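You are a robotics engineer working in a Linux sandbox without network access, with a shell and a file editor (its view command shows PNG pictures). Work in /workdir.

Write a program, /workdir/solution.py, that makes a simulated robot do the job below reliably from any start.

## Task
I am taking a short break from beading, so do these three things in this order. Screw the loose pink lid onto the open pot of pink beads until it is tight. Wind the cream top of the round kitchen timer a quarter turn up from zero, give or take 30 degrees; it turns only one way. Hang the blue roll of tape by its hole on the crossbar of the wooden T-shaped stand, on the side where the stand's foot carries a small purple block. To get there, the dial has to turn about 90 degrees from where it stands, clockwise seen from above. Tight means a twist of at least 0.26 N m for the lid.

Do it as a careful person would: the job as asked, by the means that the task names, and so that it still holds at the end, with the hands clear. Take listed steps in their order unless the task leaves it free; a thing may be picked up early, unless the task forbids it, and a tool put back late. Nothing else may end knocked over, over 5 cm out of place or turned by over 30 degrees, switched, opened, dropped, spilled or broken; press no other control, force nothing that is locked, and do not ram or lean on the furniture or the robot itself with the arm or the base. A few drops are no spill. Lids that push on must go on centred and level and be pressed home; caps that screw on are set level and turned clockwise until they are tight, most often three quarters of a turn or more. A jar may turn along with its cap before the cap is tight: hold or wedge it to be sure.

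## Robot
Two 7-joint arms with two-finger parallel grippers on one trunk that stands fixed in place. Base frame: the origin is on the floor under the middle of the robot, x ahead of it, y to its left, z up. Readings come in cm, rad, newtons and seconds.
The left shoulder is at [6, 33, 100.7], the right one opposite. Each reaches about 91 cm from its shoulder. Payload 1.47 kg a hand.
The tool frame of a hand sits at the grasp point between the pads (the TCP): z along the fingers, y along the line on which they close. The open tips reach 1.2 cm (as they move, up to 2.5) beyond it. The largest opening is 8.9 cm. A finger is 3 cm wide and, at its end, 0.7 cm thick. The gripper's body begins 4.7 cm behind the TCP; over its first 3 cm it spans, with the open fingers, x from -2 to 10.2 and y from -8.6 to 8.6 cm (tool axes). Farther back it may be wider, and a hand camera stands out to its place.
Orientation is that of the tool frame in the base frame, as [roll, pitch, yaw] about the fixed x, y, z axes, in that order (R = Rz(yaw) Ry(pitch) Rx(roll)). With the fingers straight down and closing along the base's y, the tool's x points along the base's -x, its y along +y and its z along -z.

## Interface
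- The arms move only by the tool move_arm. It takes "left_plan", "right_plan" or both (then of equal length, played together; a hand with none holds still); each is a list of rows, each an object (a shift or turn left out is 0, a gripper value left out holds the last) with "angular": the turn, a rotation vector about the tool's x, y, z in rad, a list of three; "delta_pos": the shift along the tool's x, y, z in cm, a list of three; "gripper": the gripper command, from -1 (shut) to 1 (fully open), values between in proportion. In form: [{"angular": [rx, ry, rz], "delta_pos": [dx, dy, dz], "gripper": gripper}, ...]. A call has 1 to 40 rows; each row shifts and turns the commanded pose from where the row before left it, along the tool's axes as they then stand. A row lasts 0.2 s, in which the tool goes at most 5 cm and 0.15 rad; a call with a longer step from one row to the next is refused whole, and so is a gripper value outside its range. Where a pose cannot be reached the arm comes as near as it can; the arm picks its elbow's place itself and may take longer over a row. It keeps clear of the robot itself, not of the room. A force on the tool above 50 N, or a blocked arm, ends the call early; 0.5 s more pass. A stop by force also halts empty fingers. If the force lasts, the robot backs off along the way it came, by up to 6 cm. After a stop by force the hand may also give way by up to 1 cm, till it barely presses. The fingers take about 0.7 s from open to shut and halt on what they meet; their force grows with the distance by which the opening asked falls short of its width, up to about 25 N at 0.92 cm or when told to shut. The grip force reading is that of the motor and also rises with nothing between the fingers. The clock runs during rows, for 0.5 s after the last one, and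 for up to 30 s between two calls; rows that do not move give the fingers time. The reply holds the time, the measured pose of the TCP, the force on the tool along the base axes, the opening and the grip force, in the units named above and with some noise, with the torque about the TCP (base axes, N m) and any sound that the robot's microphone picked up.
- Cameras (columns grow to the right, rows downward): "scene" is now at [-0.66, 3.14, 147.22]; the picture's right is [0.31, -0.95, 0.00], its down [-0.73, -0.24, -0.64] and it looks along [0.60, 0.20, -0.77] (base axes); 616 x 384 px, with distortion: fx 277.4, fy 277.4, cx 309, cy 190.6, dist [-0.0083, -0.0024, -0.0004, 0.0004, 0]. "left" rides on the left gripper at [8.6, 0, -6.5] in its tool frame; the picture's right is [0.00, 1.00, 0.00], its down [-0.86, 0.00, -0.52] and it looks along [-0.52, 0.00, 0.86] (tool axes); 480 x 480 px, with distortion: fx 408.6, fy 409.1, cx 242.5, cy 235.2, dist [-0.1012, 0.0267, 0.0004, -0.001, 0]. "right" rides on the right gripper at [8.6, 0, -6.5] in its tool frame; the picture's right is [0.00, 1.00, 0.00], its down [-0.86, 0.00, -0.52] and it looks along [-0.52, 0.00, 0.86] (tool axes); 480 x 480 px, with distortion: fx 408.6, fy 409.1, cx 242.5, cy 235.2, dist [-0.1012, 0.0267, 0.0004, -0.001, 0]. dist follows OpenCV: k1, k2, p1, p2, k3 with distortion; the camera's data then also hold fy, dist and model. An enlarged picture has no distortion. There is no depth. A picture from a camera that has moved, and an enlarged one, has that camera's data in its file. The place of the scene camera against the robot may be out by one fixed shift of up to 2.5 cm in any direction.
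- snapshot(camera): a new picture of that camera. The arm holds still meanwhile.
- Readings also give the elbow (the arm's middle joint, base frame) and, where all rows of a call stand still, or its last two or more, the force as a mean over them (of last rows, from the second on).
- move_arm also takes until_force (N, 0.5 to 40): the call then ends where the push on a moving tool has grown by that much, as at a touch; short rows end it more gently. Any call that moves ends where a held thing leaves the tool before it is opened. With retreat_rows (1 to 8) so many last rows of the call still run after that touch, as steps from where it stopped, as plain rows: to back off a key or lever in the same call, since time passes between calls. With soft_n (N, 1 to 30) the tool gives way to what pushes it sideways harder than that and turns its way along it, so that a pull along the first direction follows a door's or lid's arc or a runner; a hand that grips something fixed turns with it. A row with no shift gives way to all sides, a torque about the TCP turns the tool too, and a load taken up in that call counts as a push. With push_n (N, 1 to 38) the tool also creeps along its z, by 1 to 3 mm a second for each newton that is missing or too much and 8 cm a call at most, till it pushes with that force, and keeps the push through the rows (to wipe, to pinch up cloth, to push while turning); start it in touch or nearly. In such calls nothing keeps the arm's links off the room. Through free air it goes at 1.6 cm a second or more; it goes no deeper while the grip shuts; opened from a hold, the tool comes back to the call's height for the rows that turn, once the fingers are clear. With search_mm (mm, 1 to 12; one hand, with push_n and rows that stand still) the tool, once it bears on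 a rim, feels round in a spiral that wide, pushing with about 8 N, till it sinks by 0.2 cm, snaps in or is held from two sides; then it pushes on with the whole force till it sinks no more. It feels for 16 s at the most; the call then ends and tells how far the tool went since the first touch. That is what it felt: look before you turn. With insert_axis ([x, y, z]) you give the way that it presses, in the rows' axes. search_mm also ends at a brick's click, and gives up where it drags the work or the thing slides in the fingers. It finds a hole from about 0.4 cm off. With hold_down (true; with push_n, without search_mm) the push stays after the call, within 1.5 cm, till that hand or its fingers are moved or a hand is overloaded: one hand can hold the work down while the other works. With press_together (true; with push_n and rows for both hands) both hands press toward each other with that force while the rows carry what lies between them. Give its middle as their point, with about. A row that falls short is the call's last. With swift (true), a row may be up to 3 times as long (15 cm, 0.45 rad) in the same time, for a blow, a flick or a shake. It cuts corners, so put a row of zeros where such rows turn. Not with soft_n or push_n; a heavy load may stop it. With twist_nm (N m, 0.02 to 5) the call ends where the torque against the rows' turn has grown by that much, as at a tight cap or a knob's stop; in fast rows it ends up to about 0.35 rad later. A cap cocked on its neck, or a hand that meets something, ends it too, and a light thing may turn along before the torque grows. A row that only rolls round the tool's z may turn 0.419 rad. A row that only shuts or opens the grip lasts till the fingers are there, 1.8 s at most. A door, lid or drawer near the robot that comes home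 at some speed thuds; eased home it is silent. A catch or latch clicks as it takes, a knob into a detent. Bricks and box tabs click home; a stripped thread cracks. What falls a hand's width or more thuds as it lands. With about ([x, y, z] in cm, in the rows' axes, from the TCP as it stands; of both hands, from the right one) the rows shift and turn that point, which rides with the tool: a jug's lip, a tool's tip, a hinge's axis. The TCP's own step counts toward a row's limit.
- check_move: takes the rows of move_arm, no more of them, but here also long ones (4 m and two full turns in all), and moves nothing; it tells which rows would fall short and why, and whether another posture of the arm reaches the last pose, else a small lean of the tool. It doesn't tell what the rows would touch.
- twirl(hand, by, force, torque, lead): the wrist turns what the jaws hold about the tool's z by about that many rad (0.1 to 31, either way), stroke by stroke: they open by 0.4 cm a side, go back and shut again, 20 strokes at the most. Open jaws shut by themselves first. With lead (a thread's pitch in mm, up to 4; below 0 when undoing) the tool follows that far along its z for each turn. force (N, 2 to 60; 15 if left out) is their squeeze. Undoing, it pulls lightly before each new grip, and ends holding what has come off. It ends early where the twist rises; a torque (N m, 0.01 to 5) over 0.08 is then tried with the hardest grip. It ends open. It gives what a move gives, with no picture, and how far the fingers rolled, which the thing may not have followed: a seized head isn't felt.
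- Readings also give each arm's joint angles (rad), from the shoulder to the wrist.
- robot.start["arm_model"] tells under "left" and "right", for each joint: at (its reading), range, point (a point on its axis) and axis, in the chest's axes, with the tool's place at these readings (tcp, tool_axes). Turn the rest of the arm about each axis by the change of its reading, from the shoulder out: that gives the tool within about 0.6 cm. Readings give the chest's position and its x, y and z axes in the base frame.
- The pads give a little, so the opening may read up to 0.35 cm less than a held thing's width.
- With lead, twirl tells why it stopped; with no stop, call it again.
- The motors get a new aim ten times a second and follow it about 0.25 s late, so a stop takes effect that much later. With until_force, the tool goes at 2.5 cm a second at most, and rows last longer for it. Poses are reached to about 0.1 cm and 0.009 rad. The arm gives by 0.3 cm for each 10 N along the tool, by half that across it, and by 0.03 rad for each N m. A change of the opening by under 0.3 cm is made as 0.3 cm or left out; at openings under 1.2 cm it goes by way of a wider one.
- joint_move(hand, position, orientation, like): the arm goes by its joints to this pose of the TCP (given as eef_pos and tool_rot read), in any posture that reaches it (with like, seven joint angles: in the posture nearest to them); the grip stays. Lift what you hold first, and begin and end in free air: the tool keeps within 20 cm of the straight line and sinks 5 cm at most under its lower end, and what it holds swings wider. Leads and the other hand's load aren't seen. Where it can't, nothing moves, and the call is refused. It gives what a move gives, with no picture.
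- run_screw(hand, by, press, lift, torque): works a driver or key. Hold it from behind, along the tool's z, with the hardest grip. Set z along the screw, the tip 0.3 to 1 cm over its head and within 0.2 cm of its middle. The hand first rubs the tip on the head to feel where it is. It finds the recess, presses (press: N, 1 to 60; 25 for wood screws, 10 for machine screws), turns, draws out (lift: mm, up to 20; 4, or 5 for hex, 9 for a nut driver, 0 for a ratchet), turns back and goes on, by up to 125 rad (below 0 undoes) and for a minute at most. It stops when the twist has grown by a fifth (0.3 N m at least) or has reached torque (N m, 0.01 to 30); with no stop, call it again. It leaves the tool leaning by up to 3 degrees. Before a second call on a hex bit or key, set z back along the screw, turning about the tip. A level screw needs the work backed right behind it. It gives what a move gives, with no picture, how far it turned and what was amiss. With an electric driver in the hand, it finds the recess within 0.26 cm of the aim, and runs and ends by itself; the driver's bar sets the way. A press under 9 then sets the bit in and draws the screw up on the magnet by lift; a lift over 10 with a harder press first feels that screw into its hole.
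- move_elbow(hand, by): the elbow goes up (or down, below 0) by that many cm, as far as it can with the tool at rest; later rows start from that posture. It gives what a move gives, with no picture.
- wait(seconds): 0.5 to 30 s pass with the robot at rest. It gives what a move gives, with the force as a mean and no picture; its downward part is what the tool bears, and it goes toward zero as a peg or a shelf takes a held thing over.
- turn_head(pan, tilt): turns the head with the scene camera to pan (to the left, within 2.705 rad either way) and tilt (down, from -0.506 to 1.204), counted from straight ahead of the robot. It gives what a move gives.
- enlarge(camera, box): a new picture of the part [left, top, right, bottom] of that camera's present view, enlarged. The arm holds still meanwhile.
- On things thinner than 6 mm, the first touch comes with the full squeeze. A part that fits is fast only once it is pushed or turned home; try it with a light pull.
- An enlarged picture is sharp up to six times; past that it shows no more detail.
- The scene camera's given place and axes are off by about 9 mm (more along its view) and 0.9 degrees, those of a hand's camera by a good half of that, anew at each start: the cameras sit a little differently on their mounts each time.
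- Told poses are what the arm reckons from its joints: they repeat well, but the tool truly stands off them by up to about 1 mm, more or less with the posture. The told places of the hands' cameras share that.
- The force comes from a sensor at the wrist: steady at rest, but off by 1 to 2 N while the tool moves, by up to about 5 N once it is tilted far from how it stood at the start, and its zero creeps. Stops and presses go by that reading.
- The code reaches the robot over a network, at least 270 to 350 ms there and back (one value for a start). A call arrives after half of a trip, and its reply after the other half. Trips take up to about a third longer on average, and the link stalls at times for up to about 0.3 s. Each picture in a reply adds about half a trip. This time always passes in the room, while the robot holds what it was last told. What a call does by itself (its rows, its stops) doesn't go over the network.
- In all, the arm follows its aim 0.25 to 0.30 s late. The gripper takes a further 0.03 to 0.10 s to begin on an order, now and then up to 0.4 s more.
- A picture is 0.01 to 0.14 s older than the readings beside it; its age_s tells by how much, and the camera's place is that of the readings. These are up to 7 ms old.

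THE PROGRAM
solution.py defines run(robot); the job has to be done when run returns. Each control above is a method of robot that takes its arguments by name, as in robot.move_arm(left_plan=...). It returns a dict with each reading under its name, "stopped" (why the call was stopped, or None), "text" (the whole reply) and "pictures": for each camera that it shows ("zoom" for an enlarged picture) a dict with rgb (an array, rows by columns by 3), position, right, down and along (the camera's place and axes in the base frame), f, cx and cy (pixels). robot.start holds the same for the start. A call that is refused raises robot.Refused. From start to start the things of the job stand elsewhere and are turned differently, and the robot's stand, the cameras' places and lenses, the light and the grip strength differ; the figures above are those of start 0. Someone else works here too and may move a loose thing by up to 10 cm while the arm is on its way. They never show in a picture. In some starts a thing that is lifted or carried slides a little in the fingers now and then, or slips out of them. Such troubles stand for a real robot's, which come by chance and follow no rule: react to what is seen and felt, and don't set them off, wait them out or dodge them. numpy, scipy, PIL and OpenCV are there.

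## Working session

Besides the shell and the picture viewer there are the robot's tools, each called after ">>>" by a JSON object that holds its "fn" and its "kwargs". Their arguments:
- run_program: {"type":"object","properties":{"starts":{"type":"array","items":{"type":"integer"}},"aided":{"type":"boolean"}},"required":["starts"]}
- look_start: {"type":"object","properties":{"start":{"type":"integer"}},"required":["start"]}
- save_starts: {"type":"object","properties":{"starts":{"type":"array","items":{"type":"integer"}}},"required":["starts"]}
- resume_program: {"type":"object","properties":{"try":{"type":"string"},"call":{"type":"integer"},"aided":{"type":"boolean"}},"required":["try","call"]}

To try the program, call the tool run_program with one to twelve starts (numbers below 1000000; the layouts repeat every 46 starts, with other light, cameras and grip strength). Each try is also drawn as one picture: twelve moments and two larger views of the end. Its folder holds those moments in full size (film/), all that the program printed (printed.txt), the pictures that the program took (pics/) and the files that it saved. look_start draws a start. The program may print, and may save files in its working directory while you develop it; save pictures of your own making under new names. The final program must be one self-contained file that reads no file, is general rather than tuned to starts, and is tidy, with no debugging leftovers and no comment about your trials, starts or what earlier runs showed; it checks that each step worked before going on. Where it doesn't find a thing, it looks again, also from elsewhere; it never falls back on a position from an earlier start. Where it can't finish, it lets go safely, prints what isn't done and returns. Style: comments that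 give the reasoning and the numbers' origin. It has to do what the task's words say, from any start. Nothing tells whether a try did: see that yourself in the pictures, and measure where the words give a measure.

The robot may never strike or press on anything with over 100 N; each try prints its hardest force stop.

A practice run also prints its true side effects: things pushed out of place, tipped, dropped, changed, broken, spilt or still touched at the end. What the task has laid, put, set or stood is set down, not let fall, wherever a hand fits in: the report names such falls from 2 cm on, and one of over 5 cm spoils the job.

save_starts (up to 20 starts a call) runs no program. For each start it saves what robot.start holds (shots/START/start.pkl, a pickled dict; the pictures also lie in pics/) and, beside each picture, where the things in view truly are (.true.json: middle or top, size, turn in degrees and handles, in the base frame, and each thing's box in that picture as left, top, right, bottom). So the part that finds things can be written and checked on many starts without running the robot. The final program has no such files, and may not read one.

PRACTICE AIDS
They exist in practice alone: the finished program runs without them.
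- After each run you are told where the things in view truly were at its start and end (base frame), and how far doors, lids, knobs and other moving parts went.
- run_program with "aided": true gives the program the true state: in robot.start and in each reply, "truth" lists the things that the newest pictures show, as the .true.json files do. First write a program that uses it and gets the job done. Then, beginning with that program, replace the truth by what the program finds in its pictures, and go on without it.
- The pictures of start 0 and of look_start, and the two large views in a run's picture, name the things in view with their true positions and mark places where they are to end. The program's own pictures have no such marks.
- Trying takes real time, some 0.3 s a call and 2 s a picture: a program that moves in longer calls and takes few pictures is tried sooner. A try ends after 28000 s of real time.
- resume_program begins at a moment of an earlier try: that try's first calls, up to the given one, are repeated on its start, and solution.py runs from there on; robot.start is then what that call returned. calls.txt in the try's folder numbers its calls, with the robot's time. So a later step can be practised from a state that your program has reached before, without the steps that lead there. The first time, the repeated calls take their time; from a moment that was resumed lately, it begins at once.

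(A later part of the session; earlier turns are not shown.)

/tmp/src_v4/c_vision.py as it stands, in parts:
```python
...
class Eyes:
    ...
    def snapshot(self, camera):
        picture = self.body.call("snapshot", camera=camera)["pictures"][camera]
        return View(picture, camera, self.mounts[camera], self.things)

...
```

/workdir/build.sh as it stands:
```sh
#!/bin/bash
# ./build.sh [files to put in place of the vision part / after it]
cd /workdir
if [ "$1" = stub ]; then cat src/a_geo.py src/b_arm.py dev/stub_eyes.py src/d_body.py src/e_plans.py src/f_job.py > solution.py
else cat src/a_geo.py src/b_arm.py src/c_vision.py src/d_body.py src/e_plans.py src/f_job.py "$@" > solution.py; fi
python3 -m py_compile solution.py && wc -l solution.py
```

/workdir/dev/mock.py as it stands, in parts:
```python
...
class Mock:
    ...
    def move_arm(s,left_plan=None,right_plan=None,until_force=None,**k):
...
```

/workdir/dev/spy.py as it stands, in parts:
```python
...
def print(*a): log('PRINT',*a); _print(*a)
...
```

```bash
cd /workdir; cat src/c_vision.py
```

```text
# --------------------------------------------------------------------------- seeing
# Each thing is modelled as a few cylinders of one colour.  It is found where that colour
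# drops all along the model's outline, and measured by fitting the outline to those drops.

@dataclass
class Cylinder:
    radius: float
    low: float
    high: float
    edge: str = "outside"     # or the "bore" that one looks through, or the "mouth" of a hole
    lying: bool = False       # along the thing's x axis at the bar's height, not along its z


# The sizes are those of the coloured parts, allowing for their rounded edges.
FOOT, POST = Cylinder(4.92, 0.1, FOOT_HEIGHT), Cylinder(0.9, 6.0, 19.8)
MODELS = {
    "lid": ("pink", [Cylinder(LID_RADIUS, 0.14, 1.21)]),
    "pot": ("pink", [Cylinder(2.45, 4.82, 5.0), Cylinder(2.15, 4.82, 5.0, "bore")]),   # its collar
    "beads": ("pink", [Cylinder(2.2, 0.3, 2.4)]),
    "closed pot": ("pink", [Cylinder(2.47, 4.82, LID_TIGHT + 1.35)]),
    "timer": ("cream", [Cylinder(3.06, 3.6, 5.58)]),          # its top, up to the dome
    "tape": ("blue", [Cylinder(TAPE_RADIUS, 0, TAPE_WIDTH), Cylinder(4.1, 0, TAPE_WIDTH, "mouth")]),
    "stand": ("wood", [FOOT, POST, Cylinder(BAR_RADIUS, -BAR_REACH, BAR_REACH, lying=True)]),
    "post": ("wood", [FOOT, POST]),
}
PLAIN_TOPS = ("lid", "closed pot", "timer")
RODS = ((vec(0, 0, (0, POST_HEIGHT)), POST_RADIUS),       # the stand's: their ends and radii
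        (vec((-BAR_REACH, BAR_REACH), 0, BAR_HEIGHT), BAR_RADIUS))

# Hue and its spread in degrees, and the saturation that the things show at the least.
TINTS = {"pink": (333, 26, 0.35), "blue": (222, 28, 0.4), "wood": (35, 22, 0.3),
         "purple": (300, 22, 0.35)}


def outline(name, eye, count):
    """Points round the model's cylinders as seen from eye, in the thing's frame: where each
    lies, the way the edge runs, the way out of the colour, and whether it is on the outline."""
    columns = []
    for part in MODELS[name][1]:
        T = shift(BAR_HEIGHT * UP) @ turn(vec(0, math.pi / 2, 0)) if part.lying else np.eye(4)
        seen_from = carry(inverse(T), eye[:, None])
        facing = np.arccos(np.minimum(part.radius / length(seen_from[..., :2]), 1))
        around = np.linspace(-math.pi, math.pi, round(count * part.radius / 2.5), endpoint=False)
        radial, sees_wall = level(heading_of(seen_from) + around), np.abs(around) < facing
        pieces = []
        for z, up in ((part.low, -1), (part.high, 1)):
            # A rim is on the outline where just one of its wall and its end face is in sight.
            sees_end = (seen_from[..., 2] - z) * up > 0
            shown = {"outside": sees_end ^ sees_wall, "bore": sees_end == sees_wall,
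                     "mouth": sees_end}[part.edge]
            out = radial + up * UP if part.edge == "outside" else -radial
            pieces.append((part.radius * radial + z * UP, np.cross(UP, radial), out, shown))
        if part.edge == "outside":
            rows = round(count * (part.high - part.low) / 20)
            z = np.linspace(part.low, part.high, 2 * rows + 1)[1::2, None]
            for side in (1, -1):
                radial = level(heading_of(seen_from) + side * facing)
                pieces.append((part.radius * radial + z * UP, UP, radial, facing > 0))
        for points, along, out, shown in pieces:
            along, out = (np.broadcast_to(v, points.shape) @ T[:3, :3].T for v in (along, out))
            columns.append((carry(T, points), along, out, np.broadcast_to(shown, out.shape[:-1])))
    return [np.concatenate(column, 1) for column in zip(*columns)]


class View:
    """A picture with its camera.  mount corrects the camera's told pose, in its own frame, and
    things holds what is known to stand on the table."""

    def __init__(self, picture, camera, mount, things):
        self.camera, self.things = camera, things
        self.told = shift(picture["position"])
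        self.told[:3, :3] = np.array([picture[axis] for axis in ("right", "down", "along")]).T
        self.pose = self.told @ mount
        self.focal = np.array([picture["f"], picture.get("fy", picture["f"])])
        self.centre = np.array([picture["cx"], picture["cy"]])
        self.distortion = picture.get("dist", np.zeros(5))
        self.size = np.array(picture["rgb"].shape[1::-1])

        # Most of a picture is grey table, which shows the camera's colour cast.
        self.rgb = cv2.GaussianBlur(picture["rgb"].astype(np.float32), (0, 0), 0.7)
        clipped = self.rgb > 240
        grey = self.rgb[::4, ::4].reshape(-1, 3)
        grey = grey[(np.ptp(grey, axis=1) < 0.25 * grey.max(1)) & (grey.min(1) > 40)]
        if len(grey) > 500:
            self.rgb /= np.median(grey / grey[:, 1:2], 0)

        # Glare clips red first, which makes pink look lilac.  In pink, red exceeds green by
        # 2.4 times as much as blue does, so it can be restored.
        red, green, blue = np.moveaxis(self.rgb, 2, 0)
        np.maximum(red, green + 2.4 * (blue - green), out=red, where=clipped[..., 0])
        self.glare = clipped.all(2).astype(np.float32)
        self.hue, saturation, value = cv2.split(cv2.cvtColor(self.rgb, cv2.COLOR_RGB2HSV))
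        self.chroma = saturation * value
        self.saturation = self.chroma / (value + 12)    # the colour of dark pixels is mostly grain
        self.tints = {}

    def tint(self, colour):
        """How strongly each pixel shows a colour: 1 or more higher on the thing than beside it."""
        if colour not in self.tints and colour == "cream":
            # Too pale to tell by its hue, but a third brighter than the table, or clipped white.
            light = np.log(self.rgb[..., 1] + 10)
            table = np.median(light)
            light = (light - table) / np.clip(0.8 * (math.log(265) - table), 0.1, 0.3)
            pale = np.clip((0.42 - self.saturation) / 0.15, 0, 1)
            self.tints[colour] = np.minimum(light, pale * light)
        elif colour not in self.tints:
            hue, spread, least = TINTS[colour]
            off = ((self.hue - hue + 180) % 360 - 180) / spread
            self.tints[colour] = self.saturation / least * np.maximum(1 - off ** 4, 0)
        return self.tints[colour]

    def project(self, points):
        """The pixels at which points appear, and the pixels per cm there."""
        local = (points - origin(self.pose)) @ self.pose[:3, :3]
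        depth = np.maximum(local[..., 2], 0.1)
        x, y = np.clip(local[..., 0] / depth, -2, 2), np.clip(local[..., 1] / depth, -2, 2)
        k1, k2, p1, p2, _ = self.distortion
        r2 = x * x + y * y
        scale = 1 + k1 * r2 + k2 * r2 * r2 + 2 * (p1 * y + p2 * x)
        bent = np.stack([x * scale + p2 * r2, y * scale + p1 * r2], -1)
        return bent * self.focal + self.centre, self.focal[0] / depth

    def shows(self, pixels):
        return ((pixels > 2) & (pixels < self.size - 3)).all(-1)

    def behind_stand(self, points):
        """Whether the post or the bar, with 0.4 cm for blur and doubt, hides each of points."""
        eye, hidden = origin(self.pose), np.zeros(points.shape[:-1], bool)
        sight = unit(points - eye)
        for ends, radius in RODS if "stand" in self.things else ():
            start, end = carry(self.things["stand"], ends) - eye
            aside, along = np.cross(sight, start), np.cross(sight, end - start)
            part = np.clip(-(aside * along).sum(-1) / (length(along) ** 2 + 1e-9), 0, 1)[..., None]
            hidden |= ((length(aside + part * along) < radius + 0.4)
                       & (length(start + part * (end - start)) < length(points - eye)))
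        return hidden

    def colour_at(self, colour, points):
        """Whether each of points is in the picture and has that colour."""
        pixels, _ = self.project(points)
        return self.shows(pixels) & (sample(self.tint(colour), pixels) > 0.5)

    def trace(self, name, frames, count):
        """The model's outline for each of frames: its points in the thing's frame, their pixels,
        outward normals and pixels per cm, and which of them count."""
        eye = carry(inverse(frames), origin(self.pose)[None])[:, 0]
        points, along, out, shown = outline(name, eye, count)
        pixels, scale = self.project(carry(frames, points))
        along, out = (self.project(carry(frames, points + 0.02 * v))[0] - pixels
                      for v in (along, out))
        normals = unit(along[..., ::-1] * (1, -1))
        normals *= np.sign((normals * out).sum(-1, keepdims=True))
        return points, pixels, normals, scale, shown

    def scores(self, name, frames, margin):
        """For each of frames, the mean drop of the colour within margin cm of the outline."""
        tint, scores = self.tint(MODELS[name][0]), []
        for first in range(0, len(frames), 1000):
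            _, pixels, normals, scale, shown = self.trace(name, frames[first:first + 1000], 12)
            step = normals * np.maximum(margin * scale, 1.5)[..., None]
            *inner, outer = (sample(tint, pixels + k * step) for k in (-1, -1 / 3, 1 / 3, 1))
            # The greatest of three, or the pot's thin collar would slip between the samples.
            drop = np.clip(np.max(inner, 0) - outer, -1, 1)
            scores.append((drop * (shown & self.shows(pixels))).sum(-1) / shown.sum(-1))
        return np.concatenate(scores)

    def edges(self, name, frame, reach):
        """Look for the colour's steepest drop within reach cm of each point of the outline.
        Gives the points that have one, their normals and the drops' pixels, and how many points
        could have had one."""
        points, pixels, normals, scale, shown = (a[0] for a in self.trace(name, frame[None], 60))
        keep, colour = shown & self.shows(pixels), MODELS[name][0]
        if colour != "wood":
            keep &= ~self.behind_stand(carry(frame, points))
        points, pixels, normals, scale = points[keep], pixels[keep], normals[keep], scale[keep]

        def across(image, offsets):
            return sample(image, pixels[:, None] + offsets[..., None] * normals[:, None])

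        offsets = np.maximum(reach * scale, 2.0)[:, None] * np.linspace(-1, 1, 41)
        drop = across(self.tint(colour), offsets - 1.5) - across(self.tint(colour), offsets + 1.5)
        rows, best = np.arange(len(points)), np.argmax(drop * np.hamming(81)[20:61], 1)
        # Grain makes drops of 0.1; one at an end of the reach belongs to an edge beyond it.
        found = (drop[rows, best] > 0.22) & (best > 0) & (best < 40)

        # The edge lies halfway down the drop, taken in a measure that blur mixes in proportion.
        offsets = offsets[rows, best, None] + np.linspace(-2.5, 2.5, 11)
        slope = across(self.rgb[..., 1] if colour == "cream" else self.chroma, offsets)
        inside = (slope - slope[:, -1:]) / np.maximum(slope[:, :1] - slope[:, -1:], 1)
        offset = offsets[:, 0] + 0.5 * (np.clip(inside, 0, 1).sum(1) - 0.5)
        pixels = pixels + offset[:, None] * normals
        return points[found], normals[found], pixels[found], max(len(rows), 0.6 * shown.sum())


def sample(image, pixels):
    return ndimage.map_coordinates(image, [pixels[..., 1], pixels[..., 0]], order=1, mode="nearest")


@dataclass
class Sighting:
    name: str
    views: list
    frame: np.ndarray
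    freedom: tuple           # by about how much it may be off: shifts and turns in its own frame
    share: float = 0.0       # of its outline that was found, in the worst of the pictures


FIXED = (0, 0, 0, 0, 0, 0)


def on_table(name, doubt):
    """The freedom of a thing that stands on the table, seen with that doubt about its height."""
    return 5, 5, doubt, 0, 0, 1 if name == "stand" else 0


def fit(sightings, mount=np.eye(4), mount_freedom=FIXED, reach=0.8):
    """Fit the sightings' frames to their views, and with mount_freedom also the camera's mount,
    which is returned."""
    starts = [sighting.frame for sighting in sightings] + [mount]
    spreads = np.array([sighting.freedom for sighting in sightings] + [mount_freedom], float)
    looks = [(sighting, view) for sighting in sightings for view in sighting.views]

    def place(x):
        amounts = np.zeros_like(spreads)
        amounts[spreads > 0] = x * spreads[spreads > 0]
        *frames, placed = starts @ shift(amounts[:, :3]) @ turn(amounts[:, 3:])
        for sighting, frame in zip(sightings, frames):
            sighting.frame = frame
        if any(mount_freedom):
            for _, view in looks:
                view.pose = view.told @ placed
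        return placed

    def misses():
        for (sighting, view), (points, normals, pixels, _) in zip(looks, edges):
            seen, scale = view.project(carry(sighting.frame, points))
            # An edge is good to half a pixel, and the models to 0.03 cm.
            yield ((seen - pixels) * normals).sum(-1) / np.hypot(0.5, 0.03 * scale)

    def cost(x):
        # Stray edges count little, and neighbours err alike, so that ten count as one.
        place(x)
        off = np.concatenate(list(misses())) / tolerance
        return np.r_[np.sign(off) * tolerance * np.sqrt(np.log1p(off ** 2) / 10), x]

    x = np.zeros(np.count_nonzero(spreads))
    for within in (reach, reach, reach / 2, 0.2, 0.15):
        place(x)
        edges = [view.edges(sighting.name, sighting.frame, within) for sighting, view in looks]
        tolerance = max(1.5, 8 * within)
        x = optimize.least_squares(cost, x, max_nfev=12).x
    mount = place(x)
    for sighting in sightings:
        sighting.share = 1.0
    for (sighting, view), off, (*_, possible) in zip(looks, misses(), edges):
        share = (np.abs(off) < 2.5).sum() / possible
        if sighting.name in PLAIN_TOPS:     # tells them from a ring or a heap of like size
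            colour, (part,) = MODELS[sighting.name]
            top = np.r_[ring(0.8, part.high, 6), ring(1.7, part.high, 12)]
            top = carry(sighting.frame, top)
            glaring = sample(view.glare, view.project(top)[0]) > 0.5
            share *= (view.colour_at(colour, top) | glaring | view.behind_stand(top)).mean()
        sighting.share = min(sighting.share, share)
    return mount


def best_of(view, name, frames, freedom, margin=0.5):
    """The best fit of a model from the likeliest of frames."""
    scores, sightings = view.scores(name, frames, margin), []
    for _ in range(2):
        frame = frames[np.argmax(scores)]
        sightings.append(Sighting(name, [view], frame, freedom))
        fit(sightings[-1:], reach=max(0.8, 1.5 * margin))
        if sightings[-1].share > 0.8:
            break
        scores[length(origin(frames) - origin(frame)) < 1.2] = -1
    return max(sightings, key=lambda sighting: sighting.share)


def grid(frame, span, step):
    x, y = options(*[np.arange(-span, span + 0.01, step)] * 2)
    return shift(vec(x, y, 0)) @ frame


def measure(view, name, guess, span, doubt):
    """The best sighting of a thing on the table within span cm of guess."""
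    frames = grid(shift(origin(guess) * (1, 1, 0) + TABLE * UP), span, 0.6)
    if name == "stand":
        post = frames[np.argmax(view.scores("post", frames, 0.5))]
        frames = grid(post, 0.8, 0.4)[:, None] @ turn(vec(0, 0, np.arange(0, 180, 3) * DEG))
    sighting = best_of(view, name, frames.reshape(-1, 4, 4), on_table(name, doubt))
    sighting.frame = grounded(sighting.frame)
    if name == "tape" and sighting.share < 0.62:      # lying flat, it shows seven tenths or more
        fallen = measure_fallen(view, guess)
        if fallen.share > sighting.share + 0.15:
            return fallen
    return sighting


def measure_fallen(view, guess):
    """The best sighting of a roll of tape that leans on something or stands on its rim."""
    if guess[2, 2] < math.cos(5 * DEG):
        frames = grid(guess, 2.4, 0.6)
    else:
        tilt, heading = options(np.array([10, 25, 60, 75, 90]) * DEG, np.arange(0, 360, 20) * DEG)
        poses = raised(turn(vec(0, 0, heading)) @ turn(vec(0, tilt, 0)), TAPE_RADIUS * np.sin(tilt))
        frames = grid(grounded(shift(origin(guess))), 7.2, 1.2)[:, None] @ poses
    sighting = best_of(view, "tape", frames.reshape(-1, 4, 4), (2, 2, 2, 0.3, 0.3, 0), margin=0.9)
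    # Its distance is the least sure, so it is slid along the line of sight onto the table.
    frame, eye = sighting.frame, origin(view.pose)
    height = TABLE + TAPE_RADIUS * length(frame[:2, 2]) - TAPE_WIDTH * min(frame[2, 2], 0)
    frame[:3, 3] = eye + (origin(frame) - eye) * (eye[2] - height) / (eye[2] - frame[2, 3])
    return sighting


def grounded(frame):
    return raised(frame, TABLE - frame[2, 3])


def toward_purple(view, stand):
    """The way from the stand's post to the purple block on its foot; None if that is hidden."""
    spots = np.concatenate([ring(r, FOOT_HEIGHT + 0.5, 60) for r in np.arange(1.5, 4.8, 0.4)])
    purple = spots[view.colour_at("purple", carry(stand, spots)), :2]
    if len(purple) < 6 or length(purple.mean(0)) < 1.5:
        return None
    return stand[:3, :2] @ purple.mean(0)


class Table:
    """A map of the table top where the hands work: what is bare, and where other things lie."""
    CELL, CORNER, SHAPE = 0.25, np.array([15.0, -55.0]), (360, 440)

    def __init__(self, views, things):
        rows, columns = np.indices(self.SHAPE) * self.CELL + self.CORNER[:, None, None]
        points = vec(rows, columns, TABLE)
        marked = np.ones(self.SHAPE, bool)
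        for view in views:      # the later ones are sharper
            pixels, scale = view.project(points)
            shown = view.shows(pixels)
            marked[shown] = sample(self.marks(view, np.median(scale[shown])), pixels[shown]) > 0.5

        # The job's things are followed one by one, so the map leaves them out.
        eye, own = origin(views[0].pose), np.zeros(self.SHAPE, bool)
        for height in np.arange(0, POST_HEIGHT, 1.0):
            sight_line = points + (eye - points) * height / (eye[2] - TABLE)
            own |= Room(things).to_things(sight_line) < 1.3
        patches, _ = ndimage.label(ndimage.binary_opening(own | ~marked, iterations=5))
        bare = patches == np.argmax(np.bincount(patches[own & (patches > 0)]))
        hull = cv2.convexHull(np.argwhere(bare)[:, ::-1].astype(np.int32))
        top = cv2.fillConvexPoly(np.zeros(self.SHAPE, np.uint8), hull, 1) > 0
        top = ndimage.binary_erosion(top, iterations=8)      # its edge is no clutter
        self.from_clutter = ndimage.distance_transform_edt(bare | ~top) * self.CELL
        self.from_unusable = ndimage.distance_transform_edt(bare) * self.CELL

    @staticmethod
    def marks(view, scale):
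        """Pixels that stand out from the table, whose shades and shadows change gently."""
        logs = np.log(view.rgb + 10)
        fine = cv2.GaussianBlur(logs, (0, 0), 0.08 * scale)
        detail = fine - cv2.GaussianBlur(logs, (0, 0), 0.6 * scale)
        coloured = (np.ptp(detail, axis=2) > 0.07) | (view.saturation > 0.3)
        return (coloured | (np.abs(detail[..., 1]) > 0.09)).astype(np.float32)

    def lookup(self, distances, points):
        cells = np.clip((points[..., :2] - self.CORNER) / self.CELL, 0, np.array(self.SHAPE) - 1)
        return distances[cells[..., 0].astype(int), cells[..., 1].astype(int)]

    def to_clutter(self, points):
        return self.lookup(self.from_clutter, points)

    def to_unusable(self, points):
        """The distance to clutter or to the table's edge."""
        return self.lookup(self.from_unusable, points)


class Eyes:
    """The three cameras.  Each gives frames in the middle of a thing's foot, or None."""
    # How far the cameras may sit from their told poses: the robot's own figures.
    HAND_MOUNT = (0.35, 0.35, 0.6, 0.01, 0.01, 0.01)
    HEAD_MOUNT = (1.5, 1.5, 2.0, 0.015, 0.015, 0.015)
    # A thing in full view shows nine tenths of its outline; a look-alike shows a third.
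    SURE, ENOUGH = 0.72, 0.42

    def __init__(self, body, things):
        self.body, self.things = body, things
        self.mounts = {camera: np.eye(4) for camera in ("scene", "left", "right")}
        self.doubts = {"scene": 2.5, "left": 0.7, "right": 0.7}   # of heights, until calibrated
        self.ruled_out = []      # names and places at which a close look found nothing

    def snapshot(self, camera):
        picture = self.body.call("snapshot", camera=camera)["pictures"][camera]
        return View(picture, camera, self.mounts[camera], self.things)

    def enlarged(self, overview, point, radius):
        middle, scale = overview.project(point)
        half = np.minimum(radius * scale * overview.size / overview.size[1], overview.size / 2)
        middle = np.clip(middle, half, overview.size - half)
        box = np.r_[middle - half, middle + half].astype(int).tolist()
        picture = self.body.call("enlarge", camera=overview.camera, box=box)["pictures"]["zoom"]
        return View(picture, overview.camera, self.mounts[overview.camera], self.things)

    def inspect(self, overview, name, guess, span):
        """The sighting of a thing in an enlargement of the place where it is thought to be."""
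        height, radius = {"stand": (10, 17), "tape": (3, 14)}.get(name, (2, 11))
        view = self.enlarged(overview, origin(guess) + height * UP, radius)
        return measure(view, name, guess, span, self.doubts[view.camera])

    def search(self, overview, name, last_seen):
        """Look closer where the thing last was, and then at the table's likeliest places."""
        places = shift(vec(*options(np.arange(20, 98), np.arange(-66, 67)), TABLE))
        places = places[overview.shows(overview.project(origin(places))[0])]
        scores = overview.scores({"pot": "beads", "stand": "post"}.get(name, name), places, 0.7)
        best, guess = None, last_seen
        for _ in range(5):
            if guess is None:
                guess = places[np.argmax(scores)]
                scores[length(origin(places) - origin(guess)) < 5] = -1
            sighting, guess = self.inspect(overview, name, guess, 3.6), None
            if sighting.share > self.SURE:
                return sighting
            if not any(name == other and length(place - origin(sighting.frame)) < 3
                       for other, place in self.ruled_out):
                best = max(best or sighting, sighting, key=lambda sighting: sighting.share)
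        # Cream is told by its brightness alone, so labels and glare fit the timer by up to a half.
        return best if best and best.share > (0.58 if name == "timer" else self.ENOUGH) else None

    def close_up(self, side, name, guess):
        """The sighting by the hand's camera within 11 cm of guess: as far as it may have been
        moved.  From above, the lid fits the pot's model by 0.55; the stand hides much of itself."""
        sighting = measure(self.snapshot(side), name, guess, 11.0, self.doubts[side])
        if sighting.share > 0.6 or name == "stand" and sighting.share > self.ENOUGH:
            return sighting
        self.ruled_out.append((name, origin(guess)))
        return None

    def calibrate(self, side, name, views, guess):
        """Find how the hand's camera sits from several views of a thing; gives its frame."""
        sighting = Sighting(name, views, guess, on_table(name, 0))
        mount = fit([sighting], np.eye(4), self.HAND_MOUNT, reach=1.5)
        if sighting.share < 0.55:
            raise Unfinished(f"the views of the {name} do not agree")
        self.mounts[side], self.doubts[side] = mount, 0.12
        return sighting.frame

    def align_head(self, things):
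        """Find how the head's camera sits, from the lid and the tape, which the hands have
        measured, and from the stand, whose height tells the camera's shift from its turn."""
        overview = self.snapshot("scene")
        sightings = [self.inspect(overview, name, things[name], 6.6)
                     for name in ("lid", "tape", "stand")]
        *flat, stand = sightings
        errors = [origin(sighting.frame) - origin(things[sighting.name]) for sighting in flat]
        if length(errors[0] - errors[1]) > 3.5 or min(s.share for s in sightings) < 0.3:
            raise Unfinished("head and hands do not agree on where things are")
        back = shift(-np.mean(errors, 0))
        for sighting in flat:
            sighting.frame, sighting.freedom = things[sighting.name], (0.1, 0.1, 0, 0, 0, 0)
        stand.frame, stand.freedom = back @ stand.frame, on_table("stand", 0)
        mount = fit(sightings, inverse(overview.told) @ back @ overview.pose, self.HEAD_MOUNT, 2.0)
        if min(sighting.share for sighting in sightings) < 0.5:
            raise Unfinished("head and hands do not agree on where things are")
        self.mounts["scene"], self.doubts["scene"] = mount, 0.3

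    def table(self, things):
        overview = self.snapshot("scene")
        parts = [self.enlarged(overview, vec(x, y, TABLE), 19.0)
                 for x, y in itertools.product((74, 45), (22, -28))]
        return Table([overview] + parts, things)

    def held(self, view, name, guess, tips):
        """The sighting of a thing in the hand: about as it was grasped, unless it fits better
        after a long slide and a tip about the line between the pads, by one of tips."""
        still = Sighting(name, [view], guess, (0.5, 0.5, 0.3, 0.01, 0.01, 0))
        fit([still], reach=0.4)
        if still.share > {"lid": 0.84, "tape": 0.68}[name]:     # the fingers hide the rest
            return still
        tool = self.body.pose(view.camera)
        x, z, angle = options(*[np.arange(-1.5, 1.6, 0.5)] * 2, tips)
        frames = tool @ shift(vec(x, 0, z)) @ turn(vec(0, angle, 0)) @ inverse(tool) @ guess
        slid = best_of(view, name, frames, (1, 1, 1, 0.3, 0.3, 0), margin=0.35)
        return slid if slid.share > still.share + 0.08 else still

    def lid_upturned(self, lid):
        """Whether the lid shows its inside, which is a third darker than its rim.  Across the
        plain top the light changes by less than a tenth."""
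        view = self.snapshot("right")
        rim, inside = (sample(view.rgb.sum(2), view.project(carry(lid, ring(r, LID_HEIGHT, 36)))[0])
                       for r in (2.25, 1.9))
        return np.median(inside / (rim + 1)) < 0.82

    def lid_and_pot(self, lid_guess, pot_guess):
        """The held lid and the pot from one picture, in which the camera's errors cancel."""
        view = self.snapshot("right")
        lid = self.held(view, "lid", lid_guess, np.arange(-24, 25, 8) * DEG)
        pot = measure(view, "pot", pot_guess, 6.0, 0.05)
        return [sighting.frame if sighting.share > 0.55 else None for sighting in (lid, pot)]

    def lid_state(self, pot_guess):
        """Whether the lid is "on" the thread, "off" the pot, or "askew": then it lies on the rim,
        0.6 cm higher, or hangs over it by 10 degrees or more."""
        view = self.snapshot("right")
        if measure(view, "pot", pot_guess, 3.0, 0.12).share > self.SURE:
            return "off"
        pot = measure(view, "closed pot", pot_guess, 3.0, 0.12)
        pot.freedom = (3, 3, 0.5, 0.2, 0.2, 0)
        fit([pot], reach=0.6)
        top = LID_TIGHT + 1.35
        low = carry(pot.frame, top * UP[None])[0, 2] < TABLE + top + 0.3
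        return "on" if pot.share > 0.75 and low and pot.frame[2, 2] > math.cos(6 * DEG) else "askew"

    def tape_in_hand(self, guess):
        tape = self.held(self.snapshot("left"), "tape", guess, np.arange(-40, 41, 5) * DEG)
        return tape.frame if tape.share > self.ENOUGH else guess

    def stand_moved(self, stand):
        """A quick look, for while something is held: a new sighting only if the old one fails."""
        view = self.enlarged(self.snapshot("scene"), origin(stand) + 10 * UP, 20)
        unmoved = Sighting("stand", [view], stand, on_table("stand", 0.3))
        fit([unmoved])
        if unmoved.share > self.ENOUGH and length(origin(unmoved.frame) - origin(stand)) < 1.5:
            return None
        sighting = measure(view, "stand", stand, 11.0, 0.3)
        return sighting if sighting.share > 0.55 else None

    def tape_hangs(self, stand):
        """Whether the head sees the tape hang from the right half of the bar."""
        view = self.enlarged(self.snapshot("scene"), origin(stand) + 12 * UP, 17)
        along, askew = options(np.arange(2.0, 8.2, 0.4), np.arange(-48, 49, 6) * DEG)
        frames = (stand @ shift(vec(along, 0, BAR_HEIGHT + BAR_RADIUS - TAPE_HOLE))
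                  @ turn(vec(0, 0, askew)) @ turn(vec(0, math.pi / 2, 0))
                  @ shift(-TAPE_WIDTH / 2 * UP))
        # The bar and the tape's own rim hide up to half of its outline; a bare bar gives none.
        return best_of(view, "tape", frames, (0.3, 0.3, 0.3, 0.1, 0.1, 0)).share > 0.3
```

```bash
cd /workdir/runs/056_start522/pics; for f in 195_left 202_left 204_left 210_left 212_zoom; do echo $f; cat $f.json | tr -d '\n ' | head -c 600; echo; done; cd ../../058_start522/pics; ls | tail -25 | tr '\n' ' '; python3 -c "
from PIL import Image
import glob
a='/workdir/runs/056_start522/pics/'
fs=[a+'188_scene.png',a+'189_zoom.png',a+'195_left.png']
ims=[Image.open(f).convert('RGB') for f in fs]
W=Image.new('RGB',(1500,500))
for i,im in enumerate(ims):
    s=500/max(im.size); im=im.resize((int(im.width*s),int(im.height*s)))
    W.paste(im,((i%3)*500,(i//3)*500))
W.save('/tmp/v522.png')
"
```

```text
195_left
{"position":[58.93,38.45,105.39],"right":[0.4999,0.8661,0.0031],"down":[0.5427,-0.316,0.7782],"along":[0.6749,-0.3874,-0.628],"f":408.6,"cx":242.5,"cy":235.2,"fy":409.1,"dist":[-0.1012,0.0267,0.0004,-0.001,0],"model":"radial","age_s":0.109}
202_left
{"position":[62.77,35.1,98.25],"right":[-1.0,-0.0015,-0.0024],"down":[-0.0013,0.993,-0.1186],"along":[0.0025,-0.1186,-0.993],"f":408.6,"cx":242.5,"cy":235.2,"fy":409.1,"dist":[-0.1012,0.0267,0.0004,-0.001,0],"model":"radial","age_s":0.128}
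204_left
{"position":[62.94,31.72,93.38],"right":[-1.0,-0.002,-0.0027],"down":[-0.0016,0.993,-0.1186],"along":[0.0029,-0.1186,-0.993],"f":408.6,"cx":242.5,"cy":235.2,"fy":409.1,"dist":[-0.1012,0.0267,0.0004,-0.001,0],"model":"radial","age_s":0.132}
210_left
{"position":[80.87,0.25,86.7],"right":[-0.4983,0.0692,-0.8643],"down":[-0.8335,0.2363,0.4994],"along":[0.2387,0.9692,-0.0601],"f":408.6,"cx":242.5,"cy":235.2,"fy":409.1,"dist":[-0.1012,0.0267,0.0004,-0.001,0],"model":"radial","age_s":0.12}
212_zoom
{"position":[-0.31,-0.01,147.03],"right":[-0.0014,-1.0,0.0],"down":[-0.7845,0.0011,-0.6202],"along":[0.6201,-0.0009,-0.7845],"f":960.5,"cx":547.4,"cy":459.7,"age_s":0.138}
215_scene.png 216_zoom.json 216_zoom.png 217_zoom.json 217_zoom.png 218_zoom.json 218_zoom.png 219_zoom.json 219_zoom.png 224_left.json 224_left.png 231_left.json 231_left.png 233_left.json 233_left.png 238_left.json 238_left.png 239_scene.json 239_scene.png 240_zoom.json 240_zoom.png 250_scene.json 250_scene.png 251_zoom.json 251_zoom.png 
```

View /tmp/v522.png

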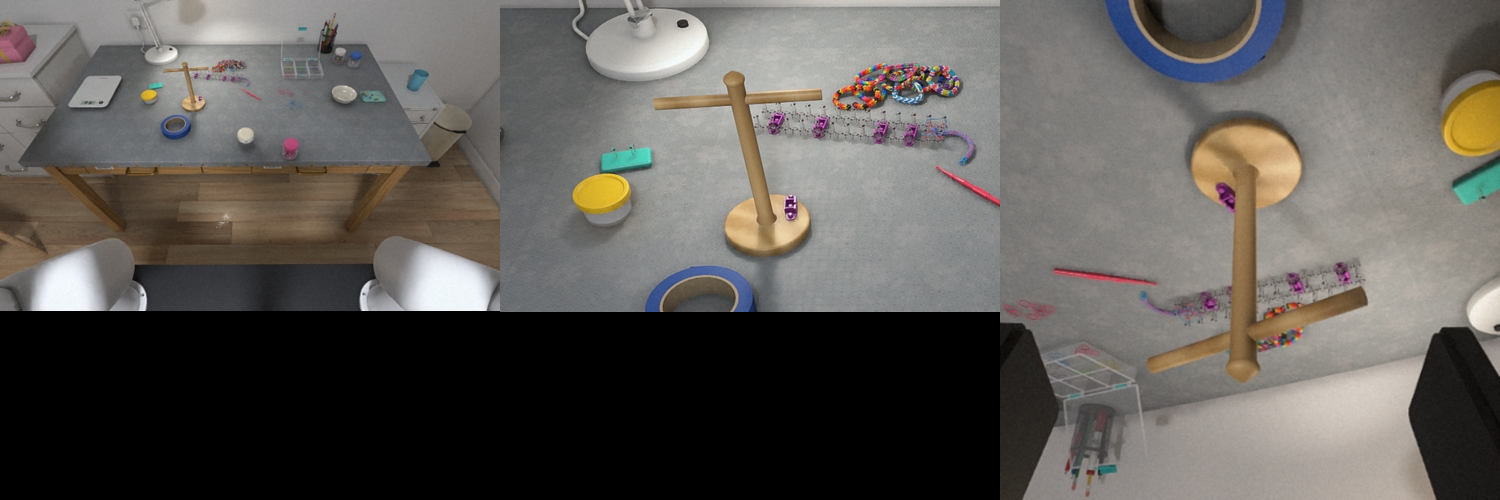

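```bash
cd /workdir; cat > solution.py <<'EOF'
def run(robot):
    s = robot.start
    for k in ("stopped", "time_s", "left_eef_pos", "left_finger_gap"):
        print(k, s.get(k))
    r = robot.snapshot(camera="left")
    print([t["centre"] for t in r.get("truth", []) if "tape" in t["name"]])
EOF
echo "held tape shares:"; cat runs/*/log.txt | awk '$2=="held" && $4=="tape"{print $5}' | sort | uniq -c | tr '\n' ' '; echo; echo "lowerings: $(cat runs/*/log.txt | grep -c "at left.*'until_force': 2.5")  with touch: $(cat runs/*/log.txt | grep -c "stop move_arm.*'until_force': 2.5")"; cat runs/*/log.txt | grep "stop move_arm.*'until_force': 2.5" | sed 's/.*stopped in row \([0-9]*\).*/\1/' | sort | uniq -c
```

```text
held tape shares:
      1 0.47       1 0.53       1 0.55       1 0.59       1 0.60       2 0.61       3 0.62       4 0.63       1 0.64       3 0.65       2 0.66       4 0.67       1 0.68       4 0.69       1 0.70       3 0.71       3 0.72       3 0.73       2 0.74       5 0.75       5 0.76       2 0.77       4 0.78       8 0.79       5 0.80       2 0.81       1 0.82       3 0.83       1 0.84       1 0.91 
lowerings: 77  with touch: 76
      4 6
     63 7
      9 8
```

>>> {"fn": "resume_program", "kwargs": {"try": "056_start522", "call": 176, "aided": true}}

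```text
start 522: the program ran to its end; ended at 312 s after 1 calls; force stops 0; side effects: none; picture: runs/059_start522/film.png
truly, at the start (base frame, cm): pink bead pot middle [54.4, -13.3, 78.0], turned -159.0 degrees; dial middle [59.7, 1.9, 79.8], turned to 0.0 degrees (shut 0.0, open 355.0); masking tape middle [67.3, 29.9, 76.2], turned 109.0 degrees; stand's bar top [82.5, 20.0, 92.8], turned -84.0 degrees; kitchen timer middle [59.7, 1.9, 76.7], turned -44.0 degrees; lid middle [63.0, -25.0, 75.6], turned -90.0 degrees
truly, at the end (base frame, cm): pink bead pot middle [54.1, -13.6, 78.0], turned -163.0 degrees; dial middle [59.5, 2.3, 79.8], turned to 96.0 degrees (shut 0.0, open 355.0); masking tape middle [59.1, 31.4, 76.2], turned 109.0 degrees; stand's bar top [82.5, 20.0, 92.8], turned -84.0 degrees; band drawer middle [69.2, 43.0, 65.1], slid to 0.0 (shut 0.0, open 28.0); bracelet stand middle [82.0, 25.0, 85.1], turned -84.0 degrees; loom base middle [83.9, 22.3, 76.8], turned -84.0 degrees; lid middle [85.0, 44.5, 77.8], turned -90.0 degrees; kitchen timer middle [59.5, 2.3, 76.7], turned -46.0 degrees; pocket loom middle [94.5, 44.5, 76.1], turned -76.0 degrees; loom hook middle [88.8, 0.8, 75.3], turned 48.0 degrees; peg loom middle [101.0, 16.7, 76.1], turned 81.0 degrees
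truly, parts that move: dial turns from 0 (shut) to 355 (open) degrees: 0 at the start, 0 to 102.2 on the way, 96 at the end; tool drawer slides from 0 (shut) to 280 (open) mm: 0 at the start, 0 to 0 on the way, 0 at the end; band drawer slides from 0 (shut) to 280 (open) mm: 0 at the start, 0 to 0 on the way, 0 at the end
stopped None
time_s 311.2
left_eef_pos [62.81, 30.88, 78.18]
left_finger_gap 5.56
[[59.1, 31.4, 76.2]]
```

```bash
cd /workdir; ./build.sh; cp -r src /tmp/src_v6; sed -n 135,470p src/f_job.py
```

```text
2069 solution.py
            moved = self.look(side, name)
            onward = route_of(self.body.pose(side), *routes_for(self.place(name))[best])
            if moved < 2.5 and np.isfinite(
                    play(arm, self.body.joints(side)[None], onward, others, balls)[0][0]):
                return best
            if moved < 1.0:      # then it was the route that left too little room: try another
                too_tight = too_tight + 5.0 * (np.arange(len(routes)) == best)
        raise Unfinished(f"the {name} does not stay in its place")

    def let_go(self):
        """Set down what is carried, open both hands and draw them back."""
        body = self.body
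        for side in ("right", "left"):
            way = self.way_back.pop(side, None)
            try:
                if way and body.holds(side):
                    here = origin(body.pose(side))
                    legs = [to_segment(here, origin(A), origin(B)) for A, B in zip(way, way[1:])]
                    body.follow(side, way[np.argmin(legs) + 1:], step=2.5)
                    body.set_down(side, 3.5)
            except Unfinished as trouble:
                print(f"While setting down: {trouble}.")
            if body.holds(side):
                body.grip(side, min(body.gap(side) + 2.0, FULL_GAP))
            if body.pose(side)[2, 3] < TABLE + 10:
                back = backed(body.pose(side), 7.0)
                body.follow(side, [back, raised(back, 3.0)], step=2.0)

    def calibrate(self, side, name, near):
        """Find how the hand's camera sits, from several views of one round thing, taken from
        as near as its neighbours allow."""
        heading, lean, farther = options(HEADINGS, (0, 15 * DEG, -15 * DEG), (0, 3, 6, 10))

        def routes_for(place):
            return circling_route(place + UP, heading, lean, near + farther)

        best = self.approach(side, name, routes_for, np.abs(lean) + 0.5 * farther, FULL_GAP)
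        views = []
        for pose in routes_for(self.place(name))[best]:
            self.body.move(side, pose)
            views.append(self.eyes.snapshot(side))
        self.things[name] = self.eyes.calibrate(side, name, views, self.things[name])
        self.park(side)

    def get_ready(self):
        """The lid must meet the neck within 1.5 mm, so all three cameras are calibrated first."""
        self.survey("stand", "pot", "lid", "tape")
        self.calibrate("right", "lid", 17.0)
        self.calibrate("left", "tape", 24.0)
        self.eyes.align_head(self.things)
        self.survey(*THINGS)
        self.table = self.eyes.table(self.things)

    # ----- the pot

    def keep_pot_home(self):
        """Remember where the pot stood before this robot first shifted it."""
        if self.pot_home is None:
            self.pot_home = self.place("pot").copy()

    def move_thing(self, name, target):
        """Carry the pot or the lid to another spot on the table, and look that it stands there."""
        body = self.body
        heading, lean = options(HEADINGS, np.array([0, -15, 15, -30]) * DEG)

        def routes_for(place):
            return moving_route(name, place, target, heading, lean)

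        best = self.approach("right", name, routes_for, 2 * np.abs(lean), POT_GAP)
        if not free_way(self.place(name), target[None], self.room("right").without(name))[0]:
            raise Unfinished(f"the {name}'s way is not free")
        if name == "pot":
            self.keep_pot_home()
        _, take, lifted, over, _, away = routes_for(self.place(name))[best]
        body.reach("right", take)
        body.grasp("right", GRIPS[name][0], name)
        self.way_back["right"] = [over, lifted]
        body.move("right", lifted, over, step=2.0)
        body.set_down("right", 2.5)
        del self.way_back["right"]
        body.grip("right", POT_GAP)
        body.move("right", away, step=2.5)
        self.things[name] = shift(target)
        if self.look("right", name) > 2.0:
            raise Unfinished(f"the {name} does not stand where it was put")

    def make_room(self, name, next_work, all_work):
        """Move the pot or the lid to the nearest spot that is good for all the work on it, unless
        the next can be done where it stands.  Both are given as the penalties of spots."""
        room, source = Room(self.things, self.table).without(name), self.place(name)
        staying = next_work(self.arms, source[None], room.without("lid"))[0]
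        if staying < 3.0:
            return
        spots = vec(*options(np.arange(30, 72, 2.5), np.arange(-46, 14, 2.5)), TABLE)
        spots = spots[self.table.to_unusable(spots) > POT_RADIUS + 2.5]
        spots = spots[room.to_things(spots) > POT_RADIUS + 3.0]
        spots = spots[free_way(source, spots, room)]
        spots = spots[np.argsort(length(spots - source))]
        costs = np.full(len(spots), np.inf)
        for first in range(0, len(spots), 40):
            some = spots[first:first + 40]
            costs[first:first + 40] = (all_work(self.arms, some, room.without("lid"))
                                       + 0.1 * length(some - source))
            if costs.min() < 1.5 + 0.1 * length(some[-1] - source):
                break
        if len(spots) and costs.min() < staying:
            self.move_thing(name, spots[np.argmin(costs)])
        elif not np.isfinite(staying):
            raise Unfinished(f"there is no place where the hands can work on the {name}")

    def turn_lid_over(self):
        """For a lid that has fallen and lies with its inside up."""
        body = self.body
        self.make_room("lid", flipping_penalties, flipping_penalties)
        best = self.approach("right", "lid", lambda lid: flipping_route(lid, HEADINGS), 0, LID_GAP)
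        _, *turns, away, above = flipping_route(self.place("lid"), HEADINGS)[best]
        for before, take, *swing, _ in (turns[:6], turns[6:]):
            body.move("right", before, step=2.0)
            body.reach("right", take)
            body.grasp("right", 2 * LID_RADIUS, "lid")
            body.move("right", *swing, step=2.0)
            body.set_down("right", 3.5)
            body.grip("right", LID_GAP)
        body.move("right", away, above, step=2.5)

    def put_lid_on(self):
        """Measure pot and lid, set the lid on the neck, start its thread, and look at it."""
        body = self.body
        self.make_room("pot", screwing_penalties, workplace_penalties)
        self.approach("right", "pot", lambda pot: screwing_route(pot, HEADINGS), 0, LID_GAP)
        heading, swing, detour = options(HEADINGS, np.array([0, 45, -45, 90, -90]) * DEG, (0, 15))

        def routes_for(lid):
            return lid_route(lid, self.place("pot"), heading, swing, detour)

        def costs_for(lid):     # the pot is in the way only until the lid has been lifted
            room = self.room("right").without("lid")
            picking, _ = rate(self.arms["right"], routes_for(lid)[:, :3], room, hand_balls(LID_GAP))
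            return picking + 0.5 * np.abs(swing) + 0.3 * detour

        for flips_left in (2, 1, 0):
            best = self.approach("right", "lid", routes_for, costs_for, LID_GAP,
                                 self.room("right").without("pot"))
            if not self.eyes.lid_upturned(self.things["lid"]):
                break
            if not flips_left:
                raise Unfinished("the lid lies upside down")
            self.turn_lid_over()
        _, pick, lifted, midway, view, *_ = routes_for(self.place("lid"))[best]
        body.reach("right", pick, within=0.1)
        body.grasp("right", 2 * LID_RADIUS, "lid")
        in_hand = inverse(body.pose("right")) @ self.things["lid"]
        way_back = [raised(view, 0.5), view, midway, lifted, raised(pick, 1.5)]
        self.way_back["right"] = way_back
        body.move("right", lifted, midway, view)
        try:
            self.seat_lid(in_hand, view)
            # The push keeps the pot from spinning: at 14 N the table holds twice the thread's drag.
            seated, pot = body.pose("right"), self.place("pot")
            turns = [swung(seated, pot, -RUN_DOWN * k / 18) for k in range(1, 19)]
            body.follow("right", [seated] * 5 + turns, push_n=14)
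            # At 3 N the pot goes with the lid, and so is turned back by as much as it creeps.
            last = body.pose("right")
            body.follow("right", [last] * 5 + [swung(last, origin(last), POT_CREEP)], push_n=3)
        except Slipped:
            print("The lid slipped from the fingers near the pot.")
        del self.way_back["right"]
        body.grip("right", LID_GAP)
        body.move("right", raised(body.pose("right"), LOOK_BACK), step=2.5, within=1.0)
        state = self.eyes.lid_state(self.things["pot"])
        if state == "askew":
            self.take_lid_off(way_back)
        if state != "on":
            raise Unfinished(f"the lid is {state}")
        del self.things["lid"]
        self.lid_on = True
        self.look("right", "pot")

    def seat_lid(self, in_hand, view):
        """Set the held lid on the pot's neck, which takes it only within 1.5 mm of its middle."""
        body, landed = self.body, None
        for _ in range(4):
            held = body.pose("right")
            lid, pot = self.eyes.lid_and_pot(held @ in_hand, self.things["pot"])
            if pot is None or length(origin(pot) - self.place("pot")) > 2.0:
                # If the thread has caught after all, the pot has come along with the lid.
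                if landed is not None:
                    body.move("right", raised(landed, 2.4), step=2.0)
                    if body.set_down("right", 3.0):
                        return
                raise Unfinished("the pot is not seen where it should be")
            if lid is None or lid[2, 2] < math.cos(7 * DEG):
                raise Unfinished("the lid does not lie level in the fingers")
            seated = shift(origin(pot) + LID_LOOSE * UP - origin(lid)) @ held
            body.move("right", raised(seated, held[2, 3] - seated[2, 3]), raised(seated, 1.2),
                      within=0.06, step=2.0)
            if not body.set_down("right", 2.6):
                raise Unfinished("the lid does not meet the pot")

            # Off centre, it lands on the rim, 0.55 cm too high, and has to feel for the neck.
            # Too low, it has slid in the fingers, so that it may be on either.
            if body.pose("right")[2, 3] > seated[2, 3] + 0.25:
                body.rows("right", [{}, {}], push_n=6, search_mm=5)
            landed = body.pose("right")
            self.things["pot"] = grounded(landed @ inverse(held) @ lid)
            if abs(landed[2, 3] - seated[2, 3]) < 0.25:
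                return
            body.move("right", raised(landed, held[2, 3] - landed[2, 3]), view, step=2.0)
        raise Unfinished("the lid does not go onto the neck")

    def take_lid_off(self, way_back):
        """Lift a lid that lies loose on the pot, so that let_go takes it back to the table."""
        body, pot = self.body, self.place("pot")
        self.keep_pot_home()
        take = lid_grasp(pot + (LID_LOOSE + 0.2) * UP, heading_of(body.pose("right")[:, 0]))
        body.reach("right", take)
        body.grasp("right", 2 * LID_RADIUS, "lid")
        self.way_back["right"] = [raised(take, 2.0), *way_back[1:]]
        body.move("right", raised(take, 2.0))

    def tighten_lid(self):
        """The left hand holds the pot while the right one turns the lid until it bears TIGHT."""
        body = self.body
        self.make_room("pot", lambda *where: two_hand_penalties(*where)[0].min(1),
                       workplace_penalties)
        self.park("right")
        room = Room(self.things, self.table).without("pot")
        penalties, headings = two_hand_penalties(self.arms, self.place("pot")[None], room)
        heading = headings[self.approach(
            "left", "pot", lambda pot: holding_route(pot, headings), penalties[0], POT_GAP)]
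        body.reach("left", *holding_route(self.place("pot"), heading)[0, 1:])
        body.grasp("left", 2 * POT_RADIUS, "pot")

        # The hands are meant to work close together, so only the left arm's links count here.
        centres, radii = body.bulk("left")
        room = Room(self.things, self.table, (centres[-LINK_BALLS:], radii[-LINK_BALLS:]))
        self.approach("right", "pot", lambda pot: tightening_route(pot, heading), 0, TURN_GAP, room)
        pot = self.place("pot")
        _, first, middle, *_ = tightening_route(pot, heading)[0]
        body.reach("right", first, within=0.12)
        for _ in range(7):       # more than the whole thread
            twist = self.turn_lid(first, pot)
            if twist >= TIGHT:
                break
            body.move("right", middle, first, within=0.12, step=0.5)
        body.move("right", backed(body.pose("right"), LOOK_BACK), step=2.5, within=1.0)
        self.look("right", "pot")
        self.park("right")
        body.grip("left", POT_GAP)
        body.move("left", *holding_route(pot, heading)[0, 1::-1], step=2.5)
        if twist < TIGHT:
            raise Unfinished("the lid has not come tight")
        print(f"The lid is tight: it bore {twist:.2f} N m.")

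    def turn_lid(self, first, pot):
        """One stroke from the pose first; gives the twist that the lid bore at its end."""
        body = self.body
        unloaded = body.twist("right", pot)
        body.grasp("right", 2 * LID_RADIUS, "lid")
        turned = twist = 0.0
        while turned < STROKE - 0.01 and twist < TIGHT:
            # Once the lid bears, its twist grows by 0.015 N m a degree.
            turned += (10 if twist < 0.1 else 4) * DEG
            if body.follow("right", [swung(first, pot, -turned)], angle=0.09, rest=2):
                raise Unfinished("the hand met something while turning the lid")
            twist = body.twist("right", pot) - unloaded
        body.grip("right", TURN_GAP)
        return twist

    def close_pot(self):
        self.survey("stand", "pot", "lid")
        if not self.lid_on:
            self.put_lid_on()
        self.tighten_lid()

    def return_pot(self):
        """Put the pot back if it had to be moved.  Something else may have been moved meanwhile:
        then it goes up to 3.5 cm beside its place, or there by way of another spot."""
        if self.pot_home is None:
            return
        self.survey("stand", "pot")
        if length(self.place("pot") - self.pot_home) < 2.0:
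            return
        beside = np.concatenate([ring(radius, 0, 12) for radius in (0, 2.0, 3.5)])
        spare = Room(self.things).without("pot").to_things(self.pot_home + beside) - POT_RADIUS
        target = self.pot_home + beside[np.argmax(np.minimum(spare, 2.0) - 0.1 * length(beside))]

        def blocked(_, spots, room):
            return np.where(free_way(target, spots, room), 0.0, np.inf)

        self.make_room("pot", blocked, blocked)
        self.move_thing("pot", target)

    # ----- the timer

    def dial(self):
        return max(self.rings_at - self.body.state["time_s"], 0) * RUN_BACK

    def wind_timer(self):
        """Wind the timer up to WIND from where it stands by now, swinging back between strokes."""
        body = self.body
        if self.dial() > WOUND:
            return
        self.survey("stand", "timer")
        side, stroke = plan_winding(self.arms, self.place("timer"), WIND - self.dial(),
                                    Room(self.things, self.table).without("timer"))
        best = self.approach(side, "timer", lambda timer: winding_route(timer, stroke),
                             WINDING_COSTS, TIMER_GAP)
        timer = self.place("timer")
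        above, first, *_ = winding_route(timer, stroke)[best]
        body.reach(side, first)
        while self.dial() < WOUND:
            angle = min(stroke, WIND - self.dial())
            self.turn_dial(side, angle)
            body.reach(side, *(swung(first, timer, -angle * k / 8) for k in range(7, -1, -1)))
        body.move(side, above, step=2.5)
        self.look(side, "timer")

    def turn_dial(self, side, angle):
        """The scale's pointer often faces away, so the turn is checked by feel: the fingers hold
        the top's width, the base is pressed down before each 25 degrees, and the turn is read."""
        body = self.body
        unloaded = body.force(side)[2]
        body.grasp(side, 2 * TIMER_RADIUS - 0.1, "timer")
        # A press shifts the timer a little, so its axis is reckoned from the hand.
        axis = inverse(body.pose(side)) @ raised(self.things["timer"], TIMER_BASE)
        depth, pieces = 0.0, math.ceil(angle / (26 * DEG))
        for _ in range(pieces):
            # Unpressed, the whole timer turns along.  The dial takes 0.02 N m, and 3.5 N about
            # balance that, so it is pressed with about thrice as much.
            while body.force(side)[2] - unloaded < 10.0:
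                if depth > 2.5:
                    raise Unfinished("the timer does not bear on the table")
                body.follow(side, [raised(body.pose(side), -0.3)], rest=2)
                depth += 0.3
            pressed = body.pose(side)
```

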